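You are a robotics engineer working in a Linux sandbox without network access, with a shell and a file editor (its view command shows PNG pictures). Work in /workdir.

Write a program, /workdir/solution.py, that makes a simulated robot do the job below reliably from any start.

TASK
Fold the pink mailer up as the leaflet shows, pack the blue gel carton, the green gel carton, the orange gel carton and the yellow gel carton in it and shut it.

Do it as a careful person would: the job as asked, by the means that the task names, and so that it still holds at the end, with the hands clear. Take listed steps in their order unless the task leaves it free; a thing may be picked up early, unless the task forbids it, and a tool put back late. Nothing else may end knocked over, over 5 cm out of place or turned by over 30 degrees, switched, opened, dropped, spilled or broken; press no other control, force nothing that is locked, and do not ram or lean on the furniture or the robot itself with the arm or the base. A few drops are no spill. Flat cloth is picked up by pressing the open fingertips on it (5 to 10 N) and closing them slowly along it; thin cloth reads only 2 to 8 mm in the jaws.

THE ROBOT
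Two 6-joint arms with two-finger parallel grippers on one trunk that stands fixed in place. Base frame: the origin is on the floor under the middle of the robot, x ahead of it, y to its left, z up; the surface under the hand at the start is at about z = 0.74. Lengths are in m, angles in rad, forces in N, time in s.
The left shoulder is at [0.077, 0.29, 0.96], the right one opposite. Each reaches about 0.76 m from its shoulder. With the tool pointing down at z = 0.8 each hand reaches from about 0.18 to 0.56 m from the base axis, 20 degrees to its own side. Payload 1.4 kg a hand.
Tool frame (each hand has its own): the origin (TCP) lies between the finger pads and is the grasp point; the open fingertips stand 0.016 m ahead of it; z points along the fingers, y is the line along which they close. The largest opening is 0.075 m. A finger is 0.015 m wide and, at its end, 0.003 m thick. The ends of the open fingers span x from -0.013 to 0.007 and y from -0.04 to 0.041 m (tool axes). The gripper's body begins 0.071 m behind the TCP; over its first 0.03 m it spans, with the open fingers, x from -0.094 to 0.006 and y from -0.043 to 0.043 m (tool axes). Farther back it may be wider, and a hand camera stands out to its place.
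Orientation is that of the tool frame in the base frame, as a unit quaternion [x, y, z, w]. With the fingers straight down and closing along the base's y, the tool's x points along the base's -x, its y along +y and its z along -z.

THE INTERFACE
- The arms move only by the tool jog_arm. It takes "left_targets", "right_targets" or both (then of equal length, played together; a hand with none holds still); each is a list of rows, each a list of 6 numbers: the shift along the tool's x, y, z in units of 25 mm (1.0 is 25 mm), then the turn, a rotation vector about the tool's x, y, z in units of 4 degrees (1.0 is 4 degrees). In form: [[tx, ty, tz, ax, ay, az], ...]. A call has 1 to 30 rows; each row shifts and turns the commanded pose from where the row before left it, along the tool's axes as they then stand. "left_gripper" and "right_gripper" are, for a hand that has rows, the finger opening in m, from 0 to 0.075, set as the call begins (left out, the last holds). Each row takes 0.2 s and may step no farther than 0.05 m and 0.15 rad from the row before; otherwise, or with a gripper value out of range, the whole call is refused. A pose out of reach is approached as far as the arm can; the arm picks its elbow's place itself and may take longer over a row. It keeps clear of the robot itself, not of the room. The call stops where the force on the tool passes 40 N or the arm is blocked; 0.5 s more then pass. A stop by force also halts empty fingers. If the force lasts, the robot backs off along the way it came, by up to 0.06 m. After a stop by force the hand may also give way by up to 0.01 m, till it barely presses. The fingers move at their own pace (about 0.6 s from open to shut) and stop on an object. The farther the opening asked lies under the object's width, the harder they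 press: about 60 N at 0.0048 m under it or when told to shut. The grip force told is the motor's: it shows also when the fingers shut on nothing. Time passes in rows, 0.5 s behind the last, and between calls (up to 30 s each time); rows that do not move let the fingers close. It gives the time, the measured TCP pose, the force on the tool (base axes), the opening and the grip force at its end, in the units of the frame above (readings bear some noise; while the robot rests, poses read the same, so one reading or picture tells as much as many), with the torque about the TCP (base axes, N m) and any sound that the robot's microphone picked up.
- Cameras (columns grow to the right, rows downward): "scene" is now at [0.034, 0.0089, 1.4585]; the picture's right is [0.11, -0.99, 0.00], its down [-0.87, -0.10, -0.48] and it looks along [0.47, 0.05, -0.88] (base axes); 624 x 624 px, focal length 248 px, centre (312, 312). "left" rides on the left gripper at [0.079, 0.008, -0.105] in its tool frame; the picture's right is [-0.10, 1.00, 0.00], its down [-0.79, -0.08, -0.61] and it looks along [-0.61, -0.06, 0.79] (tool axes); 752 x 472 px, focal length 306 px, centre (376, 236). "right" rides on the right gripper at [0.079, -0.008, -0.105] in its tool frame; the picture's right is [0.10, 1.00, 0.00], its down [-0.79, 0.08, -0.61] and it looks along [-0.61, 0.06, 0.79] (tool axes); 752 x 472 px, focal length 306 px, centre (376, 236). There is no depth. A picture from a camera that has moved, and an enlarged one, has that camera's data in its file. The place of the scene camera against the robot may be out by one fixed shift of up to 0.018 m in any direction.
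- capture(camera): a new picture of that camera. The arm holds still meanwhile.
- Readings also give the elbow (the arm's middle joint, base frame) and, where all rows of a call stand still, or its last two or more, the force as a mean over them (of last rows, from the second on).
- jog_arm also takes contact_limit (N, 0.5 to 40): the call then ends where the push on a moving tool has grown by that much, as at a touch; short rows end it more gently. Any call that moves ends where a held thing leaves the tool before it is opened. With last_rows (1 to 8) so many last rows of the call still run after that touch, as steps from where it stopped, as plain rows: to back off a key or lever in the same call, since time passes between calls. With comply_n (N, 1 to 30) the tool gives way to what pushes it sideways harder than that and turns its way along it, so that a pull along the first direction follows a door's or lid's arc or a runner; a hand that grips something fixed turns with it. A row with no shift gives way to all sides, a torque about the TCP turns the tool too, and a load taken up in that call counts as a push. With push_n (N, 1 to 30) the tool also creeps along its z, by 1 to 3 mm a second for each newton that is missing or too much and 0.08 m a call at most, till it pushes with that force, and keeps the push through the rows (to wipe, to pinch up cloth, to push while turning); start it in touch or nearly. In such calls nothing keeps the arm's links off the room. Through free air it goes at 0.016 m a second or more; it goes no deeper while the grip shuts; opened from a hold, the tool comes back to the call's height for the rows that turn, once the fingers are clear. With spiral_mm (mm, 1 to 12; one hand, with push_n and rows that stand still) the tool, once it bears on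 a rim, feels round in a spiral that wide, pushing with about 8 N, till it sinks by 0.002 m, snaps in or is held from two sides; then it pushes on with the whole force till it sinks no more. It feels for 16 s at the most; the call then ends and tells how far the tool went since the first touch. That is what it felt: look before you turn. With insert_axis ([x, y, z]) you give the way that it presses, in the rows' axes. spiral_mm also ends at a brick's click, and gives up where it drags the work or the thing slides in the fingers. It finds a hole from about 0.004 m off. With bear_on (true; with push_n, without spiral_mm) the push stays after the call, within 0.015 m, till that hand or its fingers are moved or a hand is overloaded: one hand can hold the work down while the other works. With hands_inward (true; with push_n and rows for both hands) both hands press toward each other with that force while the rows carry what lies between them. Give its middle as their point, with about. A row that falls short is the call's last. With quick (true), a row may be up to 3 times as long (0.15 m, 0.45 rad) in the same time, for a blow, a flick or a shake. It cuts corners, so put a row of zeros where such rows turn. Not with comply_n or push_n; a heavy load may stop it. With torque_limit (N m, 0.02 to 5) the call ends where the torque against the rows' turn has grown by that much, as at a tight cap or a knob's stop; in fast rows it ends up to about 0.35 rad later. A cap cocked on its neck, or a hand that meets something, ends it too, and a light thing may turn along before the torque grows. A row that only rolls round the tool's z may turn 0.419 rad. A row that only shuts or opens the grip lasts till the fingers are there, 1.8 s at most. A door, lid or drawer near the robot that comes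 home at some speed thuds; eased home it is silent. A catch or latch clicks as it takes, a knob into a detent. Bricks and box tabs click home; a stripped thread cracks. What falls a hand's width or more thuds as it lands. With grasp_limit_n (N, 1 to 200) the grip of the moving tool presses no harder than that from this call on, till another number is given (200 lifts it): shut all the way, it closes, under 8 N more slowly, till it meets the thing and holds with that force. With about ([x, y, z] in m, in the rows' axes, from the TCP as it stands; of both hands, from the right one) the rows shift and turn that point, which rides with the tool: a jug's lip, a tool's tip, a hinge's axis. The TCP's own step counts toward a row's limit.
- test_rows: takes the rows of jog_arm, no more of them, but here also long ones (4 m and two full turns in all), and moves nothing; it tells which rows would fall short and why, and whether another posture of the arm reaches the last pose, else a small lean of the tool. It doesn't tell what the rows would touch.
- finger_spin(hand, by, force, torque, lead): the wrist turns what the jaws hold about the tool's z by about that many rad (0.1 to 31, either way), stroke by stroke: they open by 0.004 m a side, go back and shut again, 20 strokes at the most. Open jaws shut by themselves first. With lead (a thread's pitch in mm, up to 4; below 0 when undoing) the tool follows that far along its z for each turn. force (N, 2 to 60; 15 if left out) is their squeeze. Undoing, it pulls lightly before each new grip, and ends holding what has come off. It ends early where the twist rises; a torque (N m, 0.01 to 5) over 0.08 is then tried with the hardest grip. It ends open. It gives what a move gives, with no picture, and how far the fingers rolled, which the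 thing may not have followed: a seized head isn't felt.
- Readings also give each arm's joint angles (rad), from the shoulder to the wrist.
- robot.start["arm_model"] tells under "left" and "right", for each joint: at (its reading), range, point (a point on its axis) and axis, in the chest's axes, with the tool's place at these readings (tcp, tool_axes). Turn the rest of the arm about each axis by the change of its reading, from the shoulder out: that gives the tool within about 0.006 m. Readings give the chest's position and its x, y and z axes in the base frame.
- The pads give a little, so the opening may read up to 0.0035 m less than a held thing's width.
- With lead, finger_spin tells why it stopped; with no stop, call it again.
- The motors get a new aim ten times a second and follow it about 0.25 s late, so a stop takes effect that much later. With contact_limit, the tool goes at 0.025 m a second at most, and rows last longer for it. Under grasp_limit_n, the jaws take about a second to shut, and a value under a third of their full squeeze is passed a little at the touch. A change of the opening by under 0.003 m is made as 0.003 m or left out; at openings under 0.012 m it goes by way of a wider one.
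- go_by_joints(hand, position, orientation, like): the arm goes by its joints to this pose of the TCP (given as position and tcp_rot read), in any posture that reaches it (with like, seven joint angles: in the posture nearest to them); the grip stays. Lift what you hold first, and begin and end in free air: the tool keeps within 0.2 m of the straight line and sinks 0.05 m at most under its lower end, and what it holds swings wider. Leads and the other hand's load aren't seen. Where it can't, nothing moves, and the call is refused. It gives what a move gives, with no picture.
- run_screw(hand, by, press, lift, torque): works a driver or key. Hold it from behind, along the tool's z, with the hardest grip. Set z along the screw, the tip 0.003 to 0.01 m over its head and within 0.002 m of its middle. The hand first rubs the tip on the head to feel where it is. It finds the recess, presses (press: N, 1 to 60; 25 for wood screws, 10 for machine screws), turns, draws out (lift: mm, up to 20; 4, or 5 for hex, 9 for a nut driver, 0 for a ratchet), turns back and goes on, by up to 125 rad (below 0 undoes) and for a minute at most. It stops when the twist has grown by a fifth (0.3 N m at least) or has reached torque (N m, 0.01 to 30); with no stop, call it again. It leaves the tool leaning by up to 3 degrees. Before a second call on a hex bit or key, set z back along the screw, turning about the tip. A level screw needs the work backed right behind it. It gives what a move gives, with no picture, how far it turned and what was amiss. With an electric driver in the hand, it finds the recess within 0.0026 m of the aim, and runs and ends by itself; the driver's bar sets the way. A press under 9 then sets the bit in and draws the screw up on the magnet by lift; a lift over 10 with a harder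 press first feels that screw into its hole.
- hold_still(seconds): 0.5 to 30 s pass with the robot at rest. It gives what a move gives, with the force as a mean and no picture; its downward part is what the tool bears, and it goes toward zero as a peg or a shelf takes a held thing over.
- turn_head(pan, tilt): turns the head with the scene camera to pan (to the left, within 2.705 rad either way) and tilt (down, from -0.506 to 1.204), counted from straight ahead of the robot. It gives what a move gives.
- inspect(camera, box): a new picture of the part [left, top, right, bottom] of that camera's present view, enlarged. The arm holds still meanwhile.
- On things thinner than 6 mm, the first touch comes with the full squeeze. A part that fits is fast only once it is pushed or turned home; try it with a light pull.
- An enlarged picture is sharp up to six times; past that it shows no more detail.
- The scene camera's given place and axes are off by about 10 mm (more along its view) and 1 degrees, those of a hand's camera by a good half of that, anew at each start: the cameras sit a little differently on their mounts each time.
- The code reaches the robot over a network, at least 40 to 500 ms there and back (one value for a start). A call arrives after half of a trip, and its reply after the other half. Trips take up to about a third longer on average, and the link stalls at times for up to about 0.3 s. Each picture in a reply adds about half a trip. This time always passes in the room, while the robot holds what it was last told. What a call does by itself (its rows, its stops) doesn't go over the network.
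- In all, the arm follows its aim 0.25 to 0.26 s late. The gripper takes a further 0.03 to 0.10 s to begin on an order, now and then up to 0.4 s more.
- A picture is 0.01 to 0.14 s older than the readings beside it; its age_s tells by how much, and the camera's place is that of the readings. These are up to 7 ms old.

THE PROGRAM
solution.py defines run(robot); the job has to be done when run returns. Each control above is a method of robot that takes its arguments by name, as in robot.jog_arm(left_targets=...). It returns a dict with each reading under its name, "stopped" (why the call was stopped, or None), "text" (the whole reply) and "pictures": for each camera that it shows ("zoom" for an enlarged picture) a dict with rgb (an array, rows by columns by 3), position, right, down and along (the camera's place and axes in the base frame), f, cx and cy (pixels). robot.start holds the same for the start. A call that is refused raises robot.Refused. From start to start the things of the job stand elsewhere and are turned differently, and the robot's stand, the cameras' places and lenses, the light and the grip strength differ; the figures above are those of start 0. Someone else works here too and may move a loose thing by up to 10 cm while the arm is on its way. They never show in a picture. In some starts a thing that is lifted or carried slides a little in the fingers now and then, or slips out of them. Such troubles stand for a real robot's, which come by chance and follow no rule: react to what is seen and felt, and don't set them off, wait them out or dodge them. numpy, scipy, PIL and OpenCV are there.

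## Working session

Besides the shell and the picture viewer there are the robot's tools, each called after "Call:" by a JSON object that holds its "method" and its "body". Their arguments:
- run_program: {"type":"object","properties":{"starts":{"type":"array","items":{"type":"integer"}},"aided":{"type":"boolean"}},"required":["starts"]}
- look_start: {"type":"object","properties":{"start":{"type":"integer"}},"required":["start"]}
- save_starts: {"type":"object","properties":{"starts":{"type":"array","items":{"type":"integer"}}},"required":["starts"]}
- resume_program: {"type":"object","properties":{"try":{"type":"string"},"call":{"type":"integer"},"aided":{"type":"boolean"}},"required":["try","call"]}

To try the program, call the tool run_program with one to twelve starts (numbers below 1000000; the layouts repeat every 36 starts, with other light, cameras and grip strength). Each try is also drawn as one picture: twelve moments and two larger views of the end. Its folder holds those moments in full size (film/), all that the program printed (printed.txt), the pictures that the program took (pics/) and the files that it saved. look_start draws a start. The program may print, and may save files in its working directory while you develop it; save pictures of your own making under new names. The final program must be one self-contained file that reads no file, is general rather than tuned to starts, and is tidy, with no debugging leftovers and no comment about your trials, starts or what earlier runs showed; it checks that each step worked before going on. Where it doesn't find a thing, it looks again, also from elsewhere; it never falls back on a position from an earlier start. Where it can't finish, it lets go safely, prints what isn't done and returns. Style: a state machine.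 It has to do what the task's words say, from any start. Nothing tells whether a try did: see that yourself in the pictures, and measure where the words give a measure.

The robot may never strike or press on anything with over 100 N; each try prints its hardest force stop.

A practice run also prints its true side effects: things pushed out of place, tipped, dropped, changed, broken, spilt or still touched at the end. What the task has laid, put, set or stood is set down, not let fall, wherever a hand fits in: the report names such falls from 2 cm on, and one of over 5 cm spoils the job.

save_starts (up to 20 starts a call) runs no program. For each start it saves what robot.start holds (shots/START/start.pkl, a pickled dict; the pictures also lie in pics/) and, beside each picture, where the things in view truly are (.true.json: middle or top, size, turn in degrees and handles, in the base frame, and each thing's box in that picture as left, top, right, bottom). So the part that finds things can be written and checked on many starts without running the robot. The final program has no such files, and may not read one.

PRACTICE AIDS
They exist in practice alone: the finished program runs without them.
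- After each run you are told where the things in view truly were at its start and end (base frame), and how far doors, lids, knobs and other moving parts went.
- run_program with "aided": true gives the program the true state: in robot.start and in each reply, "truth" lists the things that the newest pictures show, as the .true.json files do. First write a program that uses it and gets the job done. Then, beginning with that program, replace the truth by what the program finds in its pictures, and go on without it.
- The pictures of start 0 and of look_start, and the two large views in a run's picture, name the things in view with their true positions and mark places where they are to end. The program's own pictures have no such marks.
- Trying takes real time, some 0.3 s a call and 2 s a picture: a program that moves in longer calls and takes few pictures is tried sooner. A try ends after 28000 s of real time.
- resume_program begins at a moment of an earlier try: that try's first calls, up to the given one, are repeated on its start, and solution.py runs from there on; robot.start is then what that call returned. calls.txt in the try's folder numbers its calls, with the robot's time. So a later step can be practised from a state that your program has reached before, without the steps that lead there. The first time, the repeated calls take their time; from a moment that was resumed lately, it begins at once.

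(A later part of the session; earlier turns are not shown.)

```bash
cd /workdir && awk '/^## c801/,/^## c1061/' runs/078_start7/notes.txt | grep -v -E "^(left|right|chest|head)_|^(right|left) joints|^chest|^head" | cut -c1-150 | head -90
```

```text
## c801 fold wing (left wing) LR 0.0 -> Lw=90 | (399,57,1) moved 0 d0.06
== fold wing (right wing) RL 0.1 t1981
   tip [138.6  95.8 116.8] z [-9.4  1.7 -3.1] x [ 2.  -4.8 -8.5]
   tip [-35.   -0.    3.2] z [ 0.   4.1 -9.1] x [-8.1 -5.4 -2.4]
   check 214 9
 touch   l c812 gap 0.0 lag -1 -2 1 rot -0 0 -0 F -0 1 -2 | LFE=90 LBE=90 | mv -0 -2 1 
 hold    l c813 gap 0.0 lag -0 -5 -2 rot -1 0 -1 F -0 1 -19 |  | mv -0 -2 1 
 at 4    r c821 gap 0.0 lag -2 -3 -2 rot -1 -0 1 F -3 -1 1 | B=91 RBE=90 Rw=20 | mv -0 -2 1 
 at 7    r c823 gap 0.0 lag 2 4 2 rot 1 -0 -0 F -5 -1 -1 | Rw=46 | mv -0 -2 1 
 at 10   r c825 gap 0.0 lag 11 18 -1 rot 2 -2 -4 F -8 -1 -1 |  | mv -1 -2 1 
 at 13   r c827 gap 0.0 lag 2 9 6 rot 2 0 -1 F -8 -3 -2 | lid=-2 Rw=36 | mv -6 -1 3 
 held    r c833 gap 0.0 lag 1 7 5 rot 1 0 -1 F -10 -4 -5 |  | mv -6 -1 3 
!! Trouble in fold_lid: the arm was stopped: t: 2057.2
right hand out of reach, approached as far as the arm can: row 4 (row 4: the arm would meet the other arm; short by 0.005 m and 0.0 rad)
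## c845 fold wing (right wing) RL 0.1 -> lid=0 Rw=32 | (351,60,-24) moved 48 d0.06
== drag to [360.  20.  10.] L 0.0 t2094
   tip [ 73.1 -66.5  45.3] z [ 1.7  0.  -9.8] x [-9.8  0.  -1.7]
   check 50 12
 pinch   l c858 gap 2.7 lag 0 -0 -1 rot -0 -0 -0 F 0 0 -3 | RBE=90 LFE=90 | mv 1 -3 1 
 dragged l c863 gap 29.6 lag 1 -1 1 rot 0 -0 -0 F -0 0 0 |  | mv -1 -3 1 
## c867 drag to [360.  20.  10.] L 0.0 ->  | (358,20,10) moved 2 d0.05
== fold wing (right wing) RL 0.4 t2190
   tip [135.3  49.1 123.5] z [-5.9  0.  -8.1] x [-8.1 -0.   5.9]
   tip [0.  0.  3.1] z [ 2.2  3.4 -9.1] x [-9.7  0.4 -2.2]
   check 234 3
 touch   l c879 gap 0.0 lag 3 2 3 rot 0 -1 -0 F -0 0 -1 | LFE=90 LBE=90 | mv -1 -2 1 
 hold    l c880 gap 0.0 lag 1 -2 -2 rot -0 -0 -1 F -0 0 -18 |  | mv -1 -2 1 
 at 4    r c888 gap 0.0 lag -5 -5 -0 rot -1 1 0 F -2 -1 0 | RBE=90 Rw=64 | mv -1 -2 1 
 at 7    r c890 gap 0.0 lag -2 1 2 rot 1 1 0 F -3 1 -1 | Rw=99 | mv -1 -2 1 
 at 10   r c892 gap 0.0 lag 3 6 1 rot 2 -0 -0 F -3 2 -2 | B=89 lid=-6 Rw=136 | mv -1 -2 1 
 at 11   r c893 gap 0.0 lag 2 2 -1 rot 0 -1 -1 F -2 1 -1 | tuck=36 Rw=148 | mv -1 -2 1 
 held    r c899 gap 0.0 lag -0 1 -1 rot -0 0 0 F -1 0 0 |  | mv -1 -2 1 
 at 14   r c902 gap 0.0 lag -0 -7 0 rot -2 1 0 F 1 1 -1 | Rw=85 | mv -1 -2 1 
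## c912 fold wing (right wing) RL 0.4 -> Rw=83 Lw=91 | (368,27,15) moved 12 d0.03
== pull blue R 0.0 t2299
   tip [470.2 -78.1  42.6] z [ -0.  -0. -10.] x [-10.  -0.   0.]
   carton [ 412.6 -459.   766. ] hand [-5.3 -0.4] 0 true [-0.8 -4. ] 0
   check 274 4
 pushed  r c929 gap 0.0 lag -2 2 -11 rot 0 -0 0 F 0 0 -1 | RBE=90 Rw=82 | mv -0 -3 0 
 dragged r c931 gap 0.0 lag -5 -1 -5 rot -0 0 0 F 0 -0 4 |  | mv -0 -3 0 
## c934 pull blue R 0.0 -> lid=5 | (368,27,15) moved 0 d0.05
== pull blue R 0.0 t2358
   tip [469.2 -77.9  42.6] z [  0.   0. -10.] x [-10.  -0.  -0.]
   carton [ 412.8 -458.   766. ] hand [-5.3  0.1] 0 true [-0.8 -3.8] -0
   check 277 2
 pushed  r c953 gap 0.0 lag -1 2 -13 rot 0 -1 -0 F 1 0 1 | B=89 RBE=90 | mv -0 -3 0 
 dragged r c955 gap 0.0 lag -5 -1 -5 rot -0 0 -0 F 0 -0 5 |  | mv -0 -3 0 
## c958 pull blue R 0.0 ->  | (368,27,15) moved 0 d0.06
== pull blue R 0.0 t2420
   tip [469.  -77.6  42.6] z [  0.   0. -10.] x [-10.  -0.  -0.]
   carton [ 413.  -457.6  766. ] hand [-5.  -0.3] 1 true [-1.2 -3.6] 0
   check 276 3
 pushed  r c973 gap 0.0 lag -1 2 -10 rot 0 -1 -0 F 1 0 -1 | B=89 RBE=90 | mv -0 -3 0 
 dragged r c975 gap 0.0 lag -3 -3 -6 rot -1 -0 -0 F 0 -0 5 |  | mv -0 -3 0 
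## c978 pull blue R 0.0 ->  | (368,27,15) moved 0 d0.06
== pack blue R 0.2 t2472
   tip [490.9 -83.   74.1] z [ 7.4 -1.3 -6.5] x [-6.2  2.3 -7.5]
   carton [ 413.3 -457.   766. ] hand [-6.7  0.2] 2 true [-0.8 -3.3] 1
   check 276 3
 grip    r c992 gap 35.3 lag 0 -2 0 rot -0 -0 -0 F 1 0 -0 | RBE=90 | mv 0 -3 0 
   check 151 2
 above   r c1001 gap 35.3 lag -1 -0 0 rot 0 -0 0 F 0 -0 2 | B=89 lid=1 tuck=37 | mv 0 -3 0 
 down    r c1003 gap 35.3 lag 2 -3 -2 rot -1 -0 -0 F 0 2 -2 | LFE=90 | mv 0 -3 0 
!! Trouble in pack: no free path for the arm
## c1011 pack blue R 0.2 ->  | (368,27,15) moved 0 d0.04
== pull green R 0.0 t2562
   tip [492.2 -11.1  42.6] z [  0.   0. -10.] x [-10.   0.  -0.]
   carton [ 482.3 -462.9  766. ] hand [-5.  -1.1] 1 true [ 0.5 -4.2] 0
   check 276 3
 pushed  r c1031 gap 0.0 lag -0 2 -15 rot -0 -1 0 F 0 0 -2 | B=89 RBE=90 | mv 0 -3 0 
 dragged r c1033 gap 0.0 lag -4 -2 -6 rot -1 0 0 F 0 0 3 |  | mv 0 -3 0 
## c1036 pull green R 0.0 -> tuck=72 | (368,27,15) moved 0 d0.03
== pull green R 0.0 t2624
   tip [491.7 -11.   42.6] z [  0.   0. -10.] x [-10.  -0.  -0.]
   carton [ 482.4 -462.4  766. ] hand [-5.1 -1.6] 1 true [-0.  -4.2] 0
   check 279 2
 pushed  r c1056 gap 0.0 lag -1 1 -13 rot -0 -1 0 F 0 -0 -1 | B=89 RBE=90 | mv 0 -3 0 
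 dragged r c1058 gap 0.0 lag -3 -2 -9 rot -1 -0 0 F 0 -0 4 |  | mv 0 -3 0 
## c1061 pull green R 0.0 ->  | (368,27,15) moved 0 d0.02
```

```bash
cd /workdir && sed -n 262,508p src/37_moves.py
```

```text
        (51, 0, 19, 48, 0, 48)]
ROLL = [(58, 53, 15, 34, 0.7, 54), (70, 55, 16, 34, 1.1, 53), (79, 53, 16, 34, 0.8, 50), (88, 51, 15, 34, 0.7, 45),
        (90, 64, 21, 34, 2.6, 37), (90, 76, 28, 34, 4.2, 28), (90, 86, 36, 35, 5.0, 17), (90, 88, 52, 42, 4.0, 6),
        (90, 88, 62, 48, 3.4, 0), (90, 86, 76, 50, 3.4, 0)]
CURL_DEPTH, SEAT_LEVER = 6.5, 30.0


def lift_track(angles, side, steepness):
    """The shut fingers go under a side flap and stand its outer wall up."""
    names = flap_names(side)
    mailer, inner, (upright, along, cost) = at_origin(angles), names[2], flap_ways(side)
    panel, edge, stations = PANELS[inner], 61 * np.cos(angles[inner]), []
    axes = turn(-steepness * LIFT[0][-1] * DEG * panel.axis) @ upright
    for out, height in ((edge + 26, 24), (edge + 14, 4), (edge - 8, 2.5)):
        tips = panel_spot(inner, out, along) + UP * (TABLE + height + tip_reach(axes, UP))
        stations.append(Station(mailer, tips, axes, touch=height < 20, held=names if out < edge else [], cost=cost))
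    for *folds, out, push, tilt in LIFT:
        shape, axes = flap_shape(mailer, side, folds), turn(-steepness * tilt * DEG * panel.axis) @ upright
        tips = under(shape, inner, out, along, axes)
        stations.append(Station(shape, tips, axes, held=names, force=push * shape.way(inner, UP)))
    return Track(stations + [Station(shape, tips + 20 * panel.outward - 20 * axes[:, :, 2], axes, touch=False)])


def curl_track(angles, side, last):
    """The fingers take a raised side flap down to its top strip, so that only the strip's outer crease can give."""
    names = outer, top, inner = flap_names(side)
    mailer, panel = at_origin(angles), PANELS[inner]
    sign, slant, along = combinations([1, -1], np.arange(-32, 33, 8) * DEG, [-40.0, -20.0, 0.0, 20.0, 40.0])
    grip = jaw_axes(UP, -panel.outward, sign, slant)

    def pinch(shape, back=0.0):
        axes = shape.frames[inner][1] @ grip
        return shape.point(inner, panel_spot(inner, 5.5 * abs(np.sin(slant)) - CURL_DEPTH, along)) - back * axes[:, :, 2], axes

    stations = [Station(mailer, *pinch(mailer, 90.0), 28.0, touch=False, cost=4 * slant ** 2),
                Station(mailer, *pinch(mailer), 28.0, held=names)]
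    folds = fold_angles(angles[top] + angles[inner] - 8 * DEG, last)
    for angle, moment in zip(folds, crease_moments(top, folds, angles[top])):
        shape = mailer.folded({outer: angles[outer] - 0.12 * (angle - folds[0]), top: angle, inner: 8 * DEG})
        tips, axes = pinch(shape)
        foot = shape.point(outer, panel_spot(outer, np.zeros(len(along)), along))
        stations.append(Station(shape, tips, axes, BOARD, held=names, spot=TIP + apply(np.swapaxes(axes, 1, 2), foot - tips),
                                force=-UP * 0.9 * moment / (WALL * np.cos(shape.angles[outer]))))
    return Track(stations + [Station(shape, *pinch(shape), 20.0, held=names),
                             Station(shape, *pinch(shape, 90.0), 20.0, touch=False)])


def seat_stations(mailer, side):
    """The jaws go round a double wall, stroke it downward and go away."""
    names, (upright, along, cost) = flap_names(side), flap_ways(side)
    shape, held = flap_shape(mailer, side, (90, 70, 110)), names + ear_names(side)
    foot = np.c_[np.full(len(along), side * EAR_AT), along, np.full(len(along), TABLE + BOARD)] + UP * tip_reach(upright, UP)
    spot = TIP + SEAT_LEVER * PANELS[names[2]].outward @ upright
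    return [Station(shape, foot + UP * 10, upright, 3 * BOARD, held=held),
            Station(shape, foot + UP * 25, upright, 16.0, held=held),
            Station(shape, foot + UP * 6, upright, 3 * BOARD, held=held, force=-UP * SEAT_PRESS, spot=spot),
            Station(shape, foot + UP * 25, upright, 24.0, held=held),
            Station(shape, foot + UP * 85, upright, 24.0, touch=False, cost=cost)]


def seat_track(angles, side):
    stations = seat_stations(at_origin(angles), side)
    return Track(stations[:-3:-1] + stations)


def roll_track(angles, side, steepness):
    """One finger stands the outer wall up; the other rolls the curled flap over the ears and down inside."""
    names = outer, top, inner = flap_names(side)
    mailer, panel, (upright, along, _) = at_origin(angles), PANELS[inner], flap_ways(side)
    held, rest, stations = names + ear_names(side), np.array([angles[name] / DEG for name in names]), []
    for *folds, out, push, tilt in [(*rest, 34, 0.0, 54)] + ROLL:
        ahead = np.clip((rest[2] - 10 - (folds[2] if stations else 15)) / 20, 0, 1)
        folds, out = np.maximum(folds, rest), out + ahead * (14 - out)
        shape = flap_shape(mailer, side, folds)
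        tilted = turn(-tilt * DEG * np.interp(sum(folds), [130, 190], [steepness, 1]) * panel.axis)
        axes, across, normal = tilted @ upright, tilted @ panel.outward, shape.way(outer, UP)
        tips, gap, prop = under(shape, inner, out, along, axes), 44.0, 0.0
        if not stations:
            away, start = -shape.way(inner, UP), tips + across * gap / 2
            stations = [Station(shape, start + 15 * away - 30 * axes[:, :, 2], axes, gap, touch=False),
                        Station(shape, start + 8 * away, axes, gap)]
        if folds[0] > 65 or ahead > 0.5:
            gap = (BOARD / 2 + (tips.mean(0) - shape.point(outer, PANELS[outer].hinge)) @ normal) / -(across @ normal)
            prop = (3.9 * (folds[0] - 46) - push * (out + WALL * np.cos(sum(folds[1:]) * DEG))) / 58 * (push > 0)
        stations.append(Station(shape, tips + across * gap / 2, axes, gap, held=held, force=push * shape.way(inner, UP) + prop * normal))
    return Track(stations + seat_stations(mailer, side))


def pinch_drag(angles):
    """The fingers come down over the standing front wall and pinch it."""
    mailer, edges = at_origin(angles), [(u, -LID_AT) for u in (-70, -40, 40, 70)]
    pinch = pinch_ways('front', edges, (0, 1, 0), np.arange(-50, 51, 10) * DEG)[0]
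    return [Station(mailer, *pinch(mailer, -25.0), 30.0, touch=False), Station(mailer, *pinch(mailer), 30.0, held=['front']),
            Station(mailer, *pinch(mailer), BOARD, held=['front'])]


def press_drag(angles, spot):
    """The shut fingertips press on a spot of something, which sticks to them better than to the table."""
    mailer, tips = at_origin(angles), spot + UP * tip_reach(DOWNWARD, UP)
    return [Station(mailer, tips + UP * 35, DOWNWARD, touch=False, cost=3 * (1 + DOWNWARD[:, 2, 2])),
            Station(mailer, tips + UP * 4, DOWNWARD), Station(mailer, tips, DOWNWARD, force=-UP * DRAG_PRESS)]


def wing_track(angles, side, last):
    """The shut fingers push a wing of the standing lid over; the lid gives way a little meanwhile."""
    mailer, name = at_origin(angles), f'{SIDES[side]} wing'
    folds = fold_angles(angles[name], last)
    moments = crease_moments(name, folds, angles[name])
    leans = 10 * DEG * np.cos(folds) * moments / moments.max()
    shapes = [mailer.folded({name: angle, 'lid': angles['lid'] + lean}) for angle, lean in zip(folds, leans)]
    return free_track(stroke_stations(shapes, name, [panel_spot(name, 42.0, 190.0)] * len(folds), [{name: m} for m in moments]))


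def tuck_track(angles, last, lean):
    """The fingers pinch the tuck flap and fold it over; they push the lid back, since the wrist can't turn that far."""
    mailer, folds, stations = at_origin(angles), fold_angles(angles['tuck'], last), []
    ways = [pinch_ways('tuck', [(side * u, v) for u, v in ((0, 315), (40, 315), (71, 315), (83, 311.5), (90, 303.5))],
                       (0, -1, 0), -side * np.arange(0, 81, 10) * DEG)[0] for side in SIDES]

    def pinch(shape, depth=PINCH_DEPTH):
        return [np.concatenate(parts) for parts in zip(*(way(shape, depth) for way in ways))]

    flat = (pinch(mailer)[0] - mailer.frames['tuck'][0]) @ mailer.frames['tuck'][1]
    cost = shortfall(-(flat @ PANELS['tuck'].normals.T - PANELS['tuck'].offsets).max(1), 13.0, 7.0)
    leans = np.r_[np.interp(folds[:-3], [last - 2 * lean, last], [-angles['lid'], lean]), np.linspace(lean, kept(lean), 4)[1:]]
    for fold, back, own, lid in zip(folds, leans, crease_moments('tuck', folds, angles['tuck']), crease_moments('lid', leans, 0.0)):
        shape = mailer.folded({'tuck': fold, 'lid': -back})
        tips, axes = pinch(shape)
        centre = shape.point('lid', panel_spot('lid', np.full(len(flat), LID_DEPTH * lid / max(own + lid, 1.0)), flat[:, 0]))
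        stations.append(Station(shape, tips, axes, BOARD, held=['tuck'], force=-(own + lid) / LID_DEPTH * shape.way('lid', UP),
                                spot=TIP + apply(np.swapaxes(axes, 1, 2), centre - tips)))
    return Track([Station(mailer, *pinch(mailer, -30.0), 30.0, touch=False, cost=cost), Station(mailer, *pinch(mailer), 30.0, held=['tuck'])]
                 + stations + [Station(shape, *pinch(shape), 30.0, held=['tuck']), Station(shape, *pinch(shape, -30.0), 30.0, touch=False)])


# Angles of the lid and the tuck flap; how far behind their crease one finger lies on the lid; the angle between the
# lid and the line of closing; the opening; the pushes on the lid and on the flap.
CLOSING = [(15, 106, 22, 77, 42.5, 2.4, 3.8), (33, 108, 29, 67, 42.5, 2.8, 4.1), (50, 112, 37, 60, 42.5, 3.8, 4.8),
           (61, 114, 40, 55, 42.5, 5.0, 5.3), (71, 114, 45, 38.5, 42.5, 6.0, 6.5), (77, 97, 32, 22, 62, 5.0, 0),
           (85, 92, 30, 16, 62, 6.0, 0), (92, 88, 30, 10, 62, 7.0, 0), (90, 90, 30, 12, 62, 0, 0)]


def closing_track(angles):
    """The open fingers straddle the crease of the tuck flap; one brings the lid down, the other keeps the flap bent in."""
    mailer, first = at_origin(angles), angles['lid'] / DEG + 9
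    sign, along, lean = combinations([1, -1], [-40.0, -20.0, 0.0, 20.0, 40.0], np.arange(-56, 57, 8) * DEG)
    rows = [row for row in CLOSING if row[0] > first + 8]
    start = [np.interp(first, [-5] + [row[0] for row in CLOSING], [value] + [row[k] for row in CLOSING])
             for k, value in enumerate((-5, 106, 16.3, 84, 42.5, 2.4, 3.8))]
    stations = []
    for lid, tuck, behind, slope, gap, on_lid, on_tuck in [(first, *start[1:])] + rows:
        shape = mailer.folded({'lid': lid * DEG, 'tuck': tuck * DEG})
        closing = shape.way('lid', (0, np.cos(slope * DEG), np.sin(slope * DEG)))
        axes = jaw_axes(closing, shape.way('lid', (0, -np.sin(slope * DEG), np.cos(slope * DEG))), sign, lean)
        corner = 5.5 * abs(np.sin(lean))[:, None] * shape.way('lid', (0, np.sin(slope * DEG), -np.cos(slope * DEG)))
        tips = shape.point('lid', panel_spot('lid', LID_DEPTH - behind, along) - UP * BOARD / 2) + closing * gap / 2 + corner
        if not stations:
            out = np.linalg.norm(tips[0] - corner[0] + closing * gap / 2 - shape.point('tuck', panel_spot('tuck', 0.0, along[0])))
            spot = panel_spot('tuck', out, 0.0)
            for share in (0, 0.5):
                early = mailer.folded({name: angles[name] + share * (shape.angles[name] - angles[name]) for name in ('lid', 'tuck')})
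                place = tips + early.point('tuck', spot) - shape.point('tuck', spot) - 4 * closing
                if not share:
                    stations = [Station(early, place - 12 * early.way('tuck', UP) - 22 * axes[:, :, 2], axes, gap + 8, touch=False),
                                Station(early, place - 7 * early.way('tuck', UP), axes, gap + 8, cost=(along / 60) ** 2)]
                stations.append(Station(early, place, axes, gap + 8, held=['tuck'], force=share * on_tuck * early.way('tuck', UP)))
        stations.append(Station(shape, tips, axes, gap, held=['lid', 'tuck'], cost=0.1 * lean ** 2,
                                force=on_lid * shape.way('lid', UP) + on_tuck * shape.way('tuck', UP)))
    return Track(stations + [Station(shape, tips + UP * 45, axes, gap, touch=False)], *stepping(len(lean), 15))


def shut_track(angles):
    """The fingertips press the lid down."""
    mailer, shut = at_origin(angles), np.pi - angles['back']
    lids = np.r_[np.linspace(angles['lid'], shut + 2 * DEG, 5), shut + np.array([1, 0, -3]) * DEG]
    shapes = [mailer.folded({'lid': angle, 'tuck': 95 * DEG}) for angle in lids]
    moments = [{'lid': 115.0 * push} for push in (1, 4, 5, 6, 10, 6, 2, 0)]
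    return free_track(stroke_stations(shapes, 'lid', [panel_spot('lid', 115.0, 0.0)] * len(shapes), moments, 7.0))


CARTON = np.array([85.0, 36.0, 36.0])
CARTON_PLACES = [(68.0, 12 * DEG), (-68.0, -12 * DEG), (23.0, 0.0), (-23.0, 0.0)]
CARTON_GAP, CARTON_DEPTH, CARTON_GRIP, RAKE, PULL = 52.0, 16.0, 8.0, 55.0, 45.0
FETCH_GRIPS = [-24.0, -12.0, 0.0, 12.0], np.arange(-24, 25, 8) * DEG
CARTON_BALLS = np.array([(x, 0, 0, 24) for x in (-26, 0, 26)], float)


def carton_stations(mailer, carton, shifts, twists):
    """Ways to take a carton by its sides, with the tool leaning along it and twisted round it.

    Gives the stations that lift it, and the fingertips and the tool in the frame of the carton as it is then held.
    """
    end, sign, lean, shift, twist = combinations([0, np.pi], [1, -1], np.arange(0, 57, 7) * DEG, shifts, twists)
    grip = jaw_axes(np.array([0.0, 1.0, 0.0]), -UP, sign, -lean)
    spot = np.outer(shift, (1, 0, 0)) + np.outer(CARTON[2] / 2 - CARTON_DEPTH - 6 * abs(np.sin(twist)), UP)
    lying = mailer.axes.T @ carton.axes @ about(2, end) @ about(0, twist)
    tips, axes = (carton.middle - mailer.place * (1, 1, 0)) @ mailer.axes + apply(lying, spot), lying @ grip
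    cost = 4 * twist ** 2 + ((shift - 12 * np.sin(lean)) / 40) ** 2 + 0.2 * lean ** 2
    shape, gap = at_origin(mailer.angles), CARTON_GAP + 20 * np.sin(max(twists))
    return [Station(shape, tips - 25 * axes[:, :, 2] + UP * 30, axes, gap, touch=False, cost=cost), Station(shape, tips, axes, gap),
            Station(shape, tips + UP * 48, axes, CARTON[1], touch=False)], spot, grip, lying


def pack_track(mailer, carton, place):
    """The fingers take a carton and set it down in the mailer with its length from front to back."""
    stations, spot, grip, _ = carton_stations(mailer, carton, [-12.0, 0.0, 12.0, 24.0], np.array([-10, -5, 0, 5, 10]) * DEG)
    shape, (across, tilt) = stations[0].mailer, CARTON_PLACES[place]
    packed = about(1, -tilt) @ about(2, np.pi / 2)
    middle = np.array([across, -3.0, TABLE + BOARD + CARTON[2] / 2 * (np.cos(tilt) + abs(np.sin(tilt)))])
    tips, axes = middle + spot @ packed.T, packed @ grip
    stations += [Station(shape, tips + offset, axes, gap) for offset, gap in (
        ((-np.sin(tilt) * 40, -8, 78), CARTON[1]), ((-np.sin(tilt) * 20, -3, 42), CARTON[1]), ((0, 0, 0), CARTON[1] + 5),
        (UP * 45 - 35 * axes[:, :, 2], CARTON[1] + 5))]
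    return Track(stations, spot=spot, grip=grip)


def fetch_track(mailer, carton, goal, end):
    """The fingers take a carton as best they can, and set it down at a handier place on the table."""
    stations, spot, grip, lying = carton_stations(mailer, carton, *FETCH_GRIPS)
    lying = about(2, goal.heading + end - carton.heading) @ lying
    middle = (goal.middle - mailer.place * (1, 1, 0)) @ mailer.axes
    tips, axes = middle + apply(lying, spot) + UP * 18 * abs(lying[:, 2, 1:2]), lying @ grip
    stations += [Station(stations[0].mailer, tips + offset, axes, gap) for offset, gap in (
        (UP * 45, CARTON[1]), (UP * 20, CARTON[1]), (0, stations[0].gap), (UP * 30 - 25 * axes[:, :, 2], stations[0].gap))]
    return Track(stations, spot=spot, grip=grip, goal=goal)


def rake_track(mailer, carton, way):
    """The slanted fingers reach over a carton and draw it sideways."""
    back = way * carton.axes[:, 1] @ mailer.axes
    along, shape = np.cross(UP, back), at_origin(mailer.angles)
    sign, slope, swing = combinations([1, -1], np.arange(32, 61, 7) * DEG, np.arange(-40, 41, 10) * DEG)
    pointing = -np.outer(np.cos(slope), back) - np.outer(np.sin(slope), UP) + np.outer(np.tan(swing), along)
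    axes = tool_axes(pointing, np.outer(sign, along))
    edge = (carton.middle - mailer.place * (1, 1, 0)) @ mailer.axes + (UP - back) * CARTON[2] / 2
    tips = edge + 17 * axes[:, :, 2] - np.outer(6 / np.sin(slope), back)
    offsets = [UP * 45 + 10 * back, UP * 10 - 5 * back, -4 * back, RAKE * back, (RAKE - 8) * back + UP * 45]
    return Track([Station(shape, tips + offset, axes, cost=swing ** 2 + (slope - 60 * DEG) ** 2) for offset in offsets],
                 goal=Block(carton.middle + way * RAKE * carton.axes[:, 1], CARTON, carton.heading))


def pull_track(mailer, carton, way):
    """The shut fingertips press on a carton and draw it along its length."""
    shift = way * PULL * carton.axes[:, 0]
    spots = carton.middle + UP * CARTON[2] / 2 + np.outer([0.25, 1.25], shift) - mailer.place * (1, 1, 0)
    first, last = (press_drag(mailer.angles, spot @ mailer.axes) for spot in spots)
    return Track(first + last[::-1], goal=Block(carton.middle + shift, CARTON, carton.heading))
```

```bash
cd /workdir && wc -l src/*.py exp/lab.py && free -m
```

```text
    70 src/00_head.py
    68 src/10_kin.py
    97 src/20_card.py
   202 src/30_world.py
   145 src/35_tracks.py
   508 src/37_moves.py
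    96 src/38_steps.py
   192 src/40_motion.py
   102 src/50_sight.py
   170 src/52_find_card.py
   105 src/53_follow.py
   165 src/54_find_things.py
   120 src/56_eyes.py
   227 src/58_planner.py
   329 src/60_hands.py
   346 src/70_job.py
   126 exp/lab.py
  3068 total
               total        used        free      shared  buff/cache   available
Mem:            3984         357        3549          13         304        3627
Swap:              0           0           0
```

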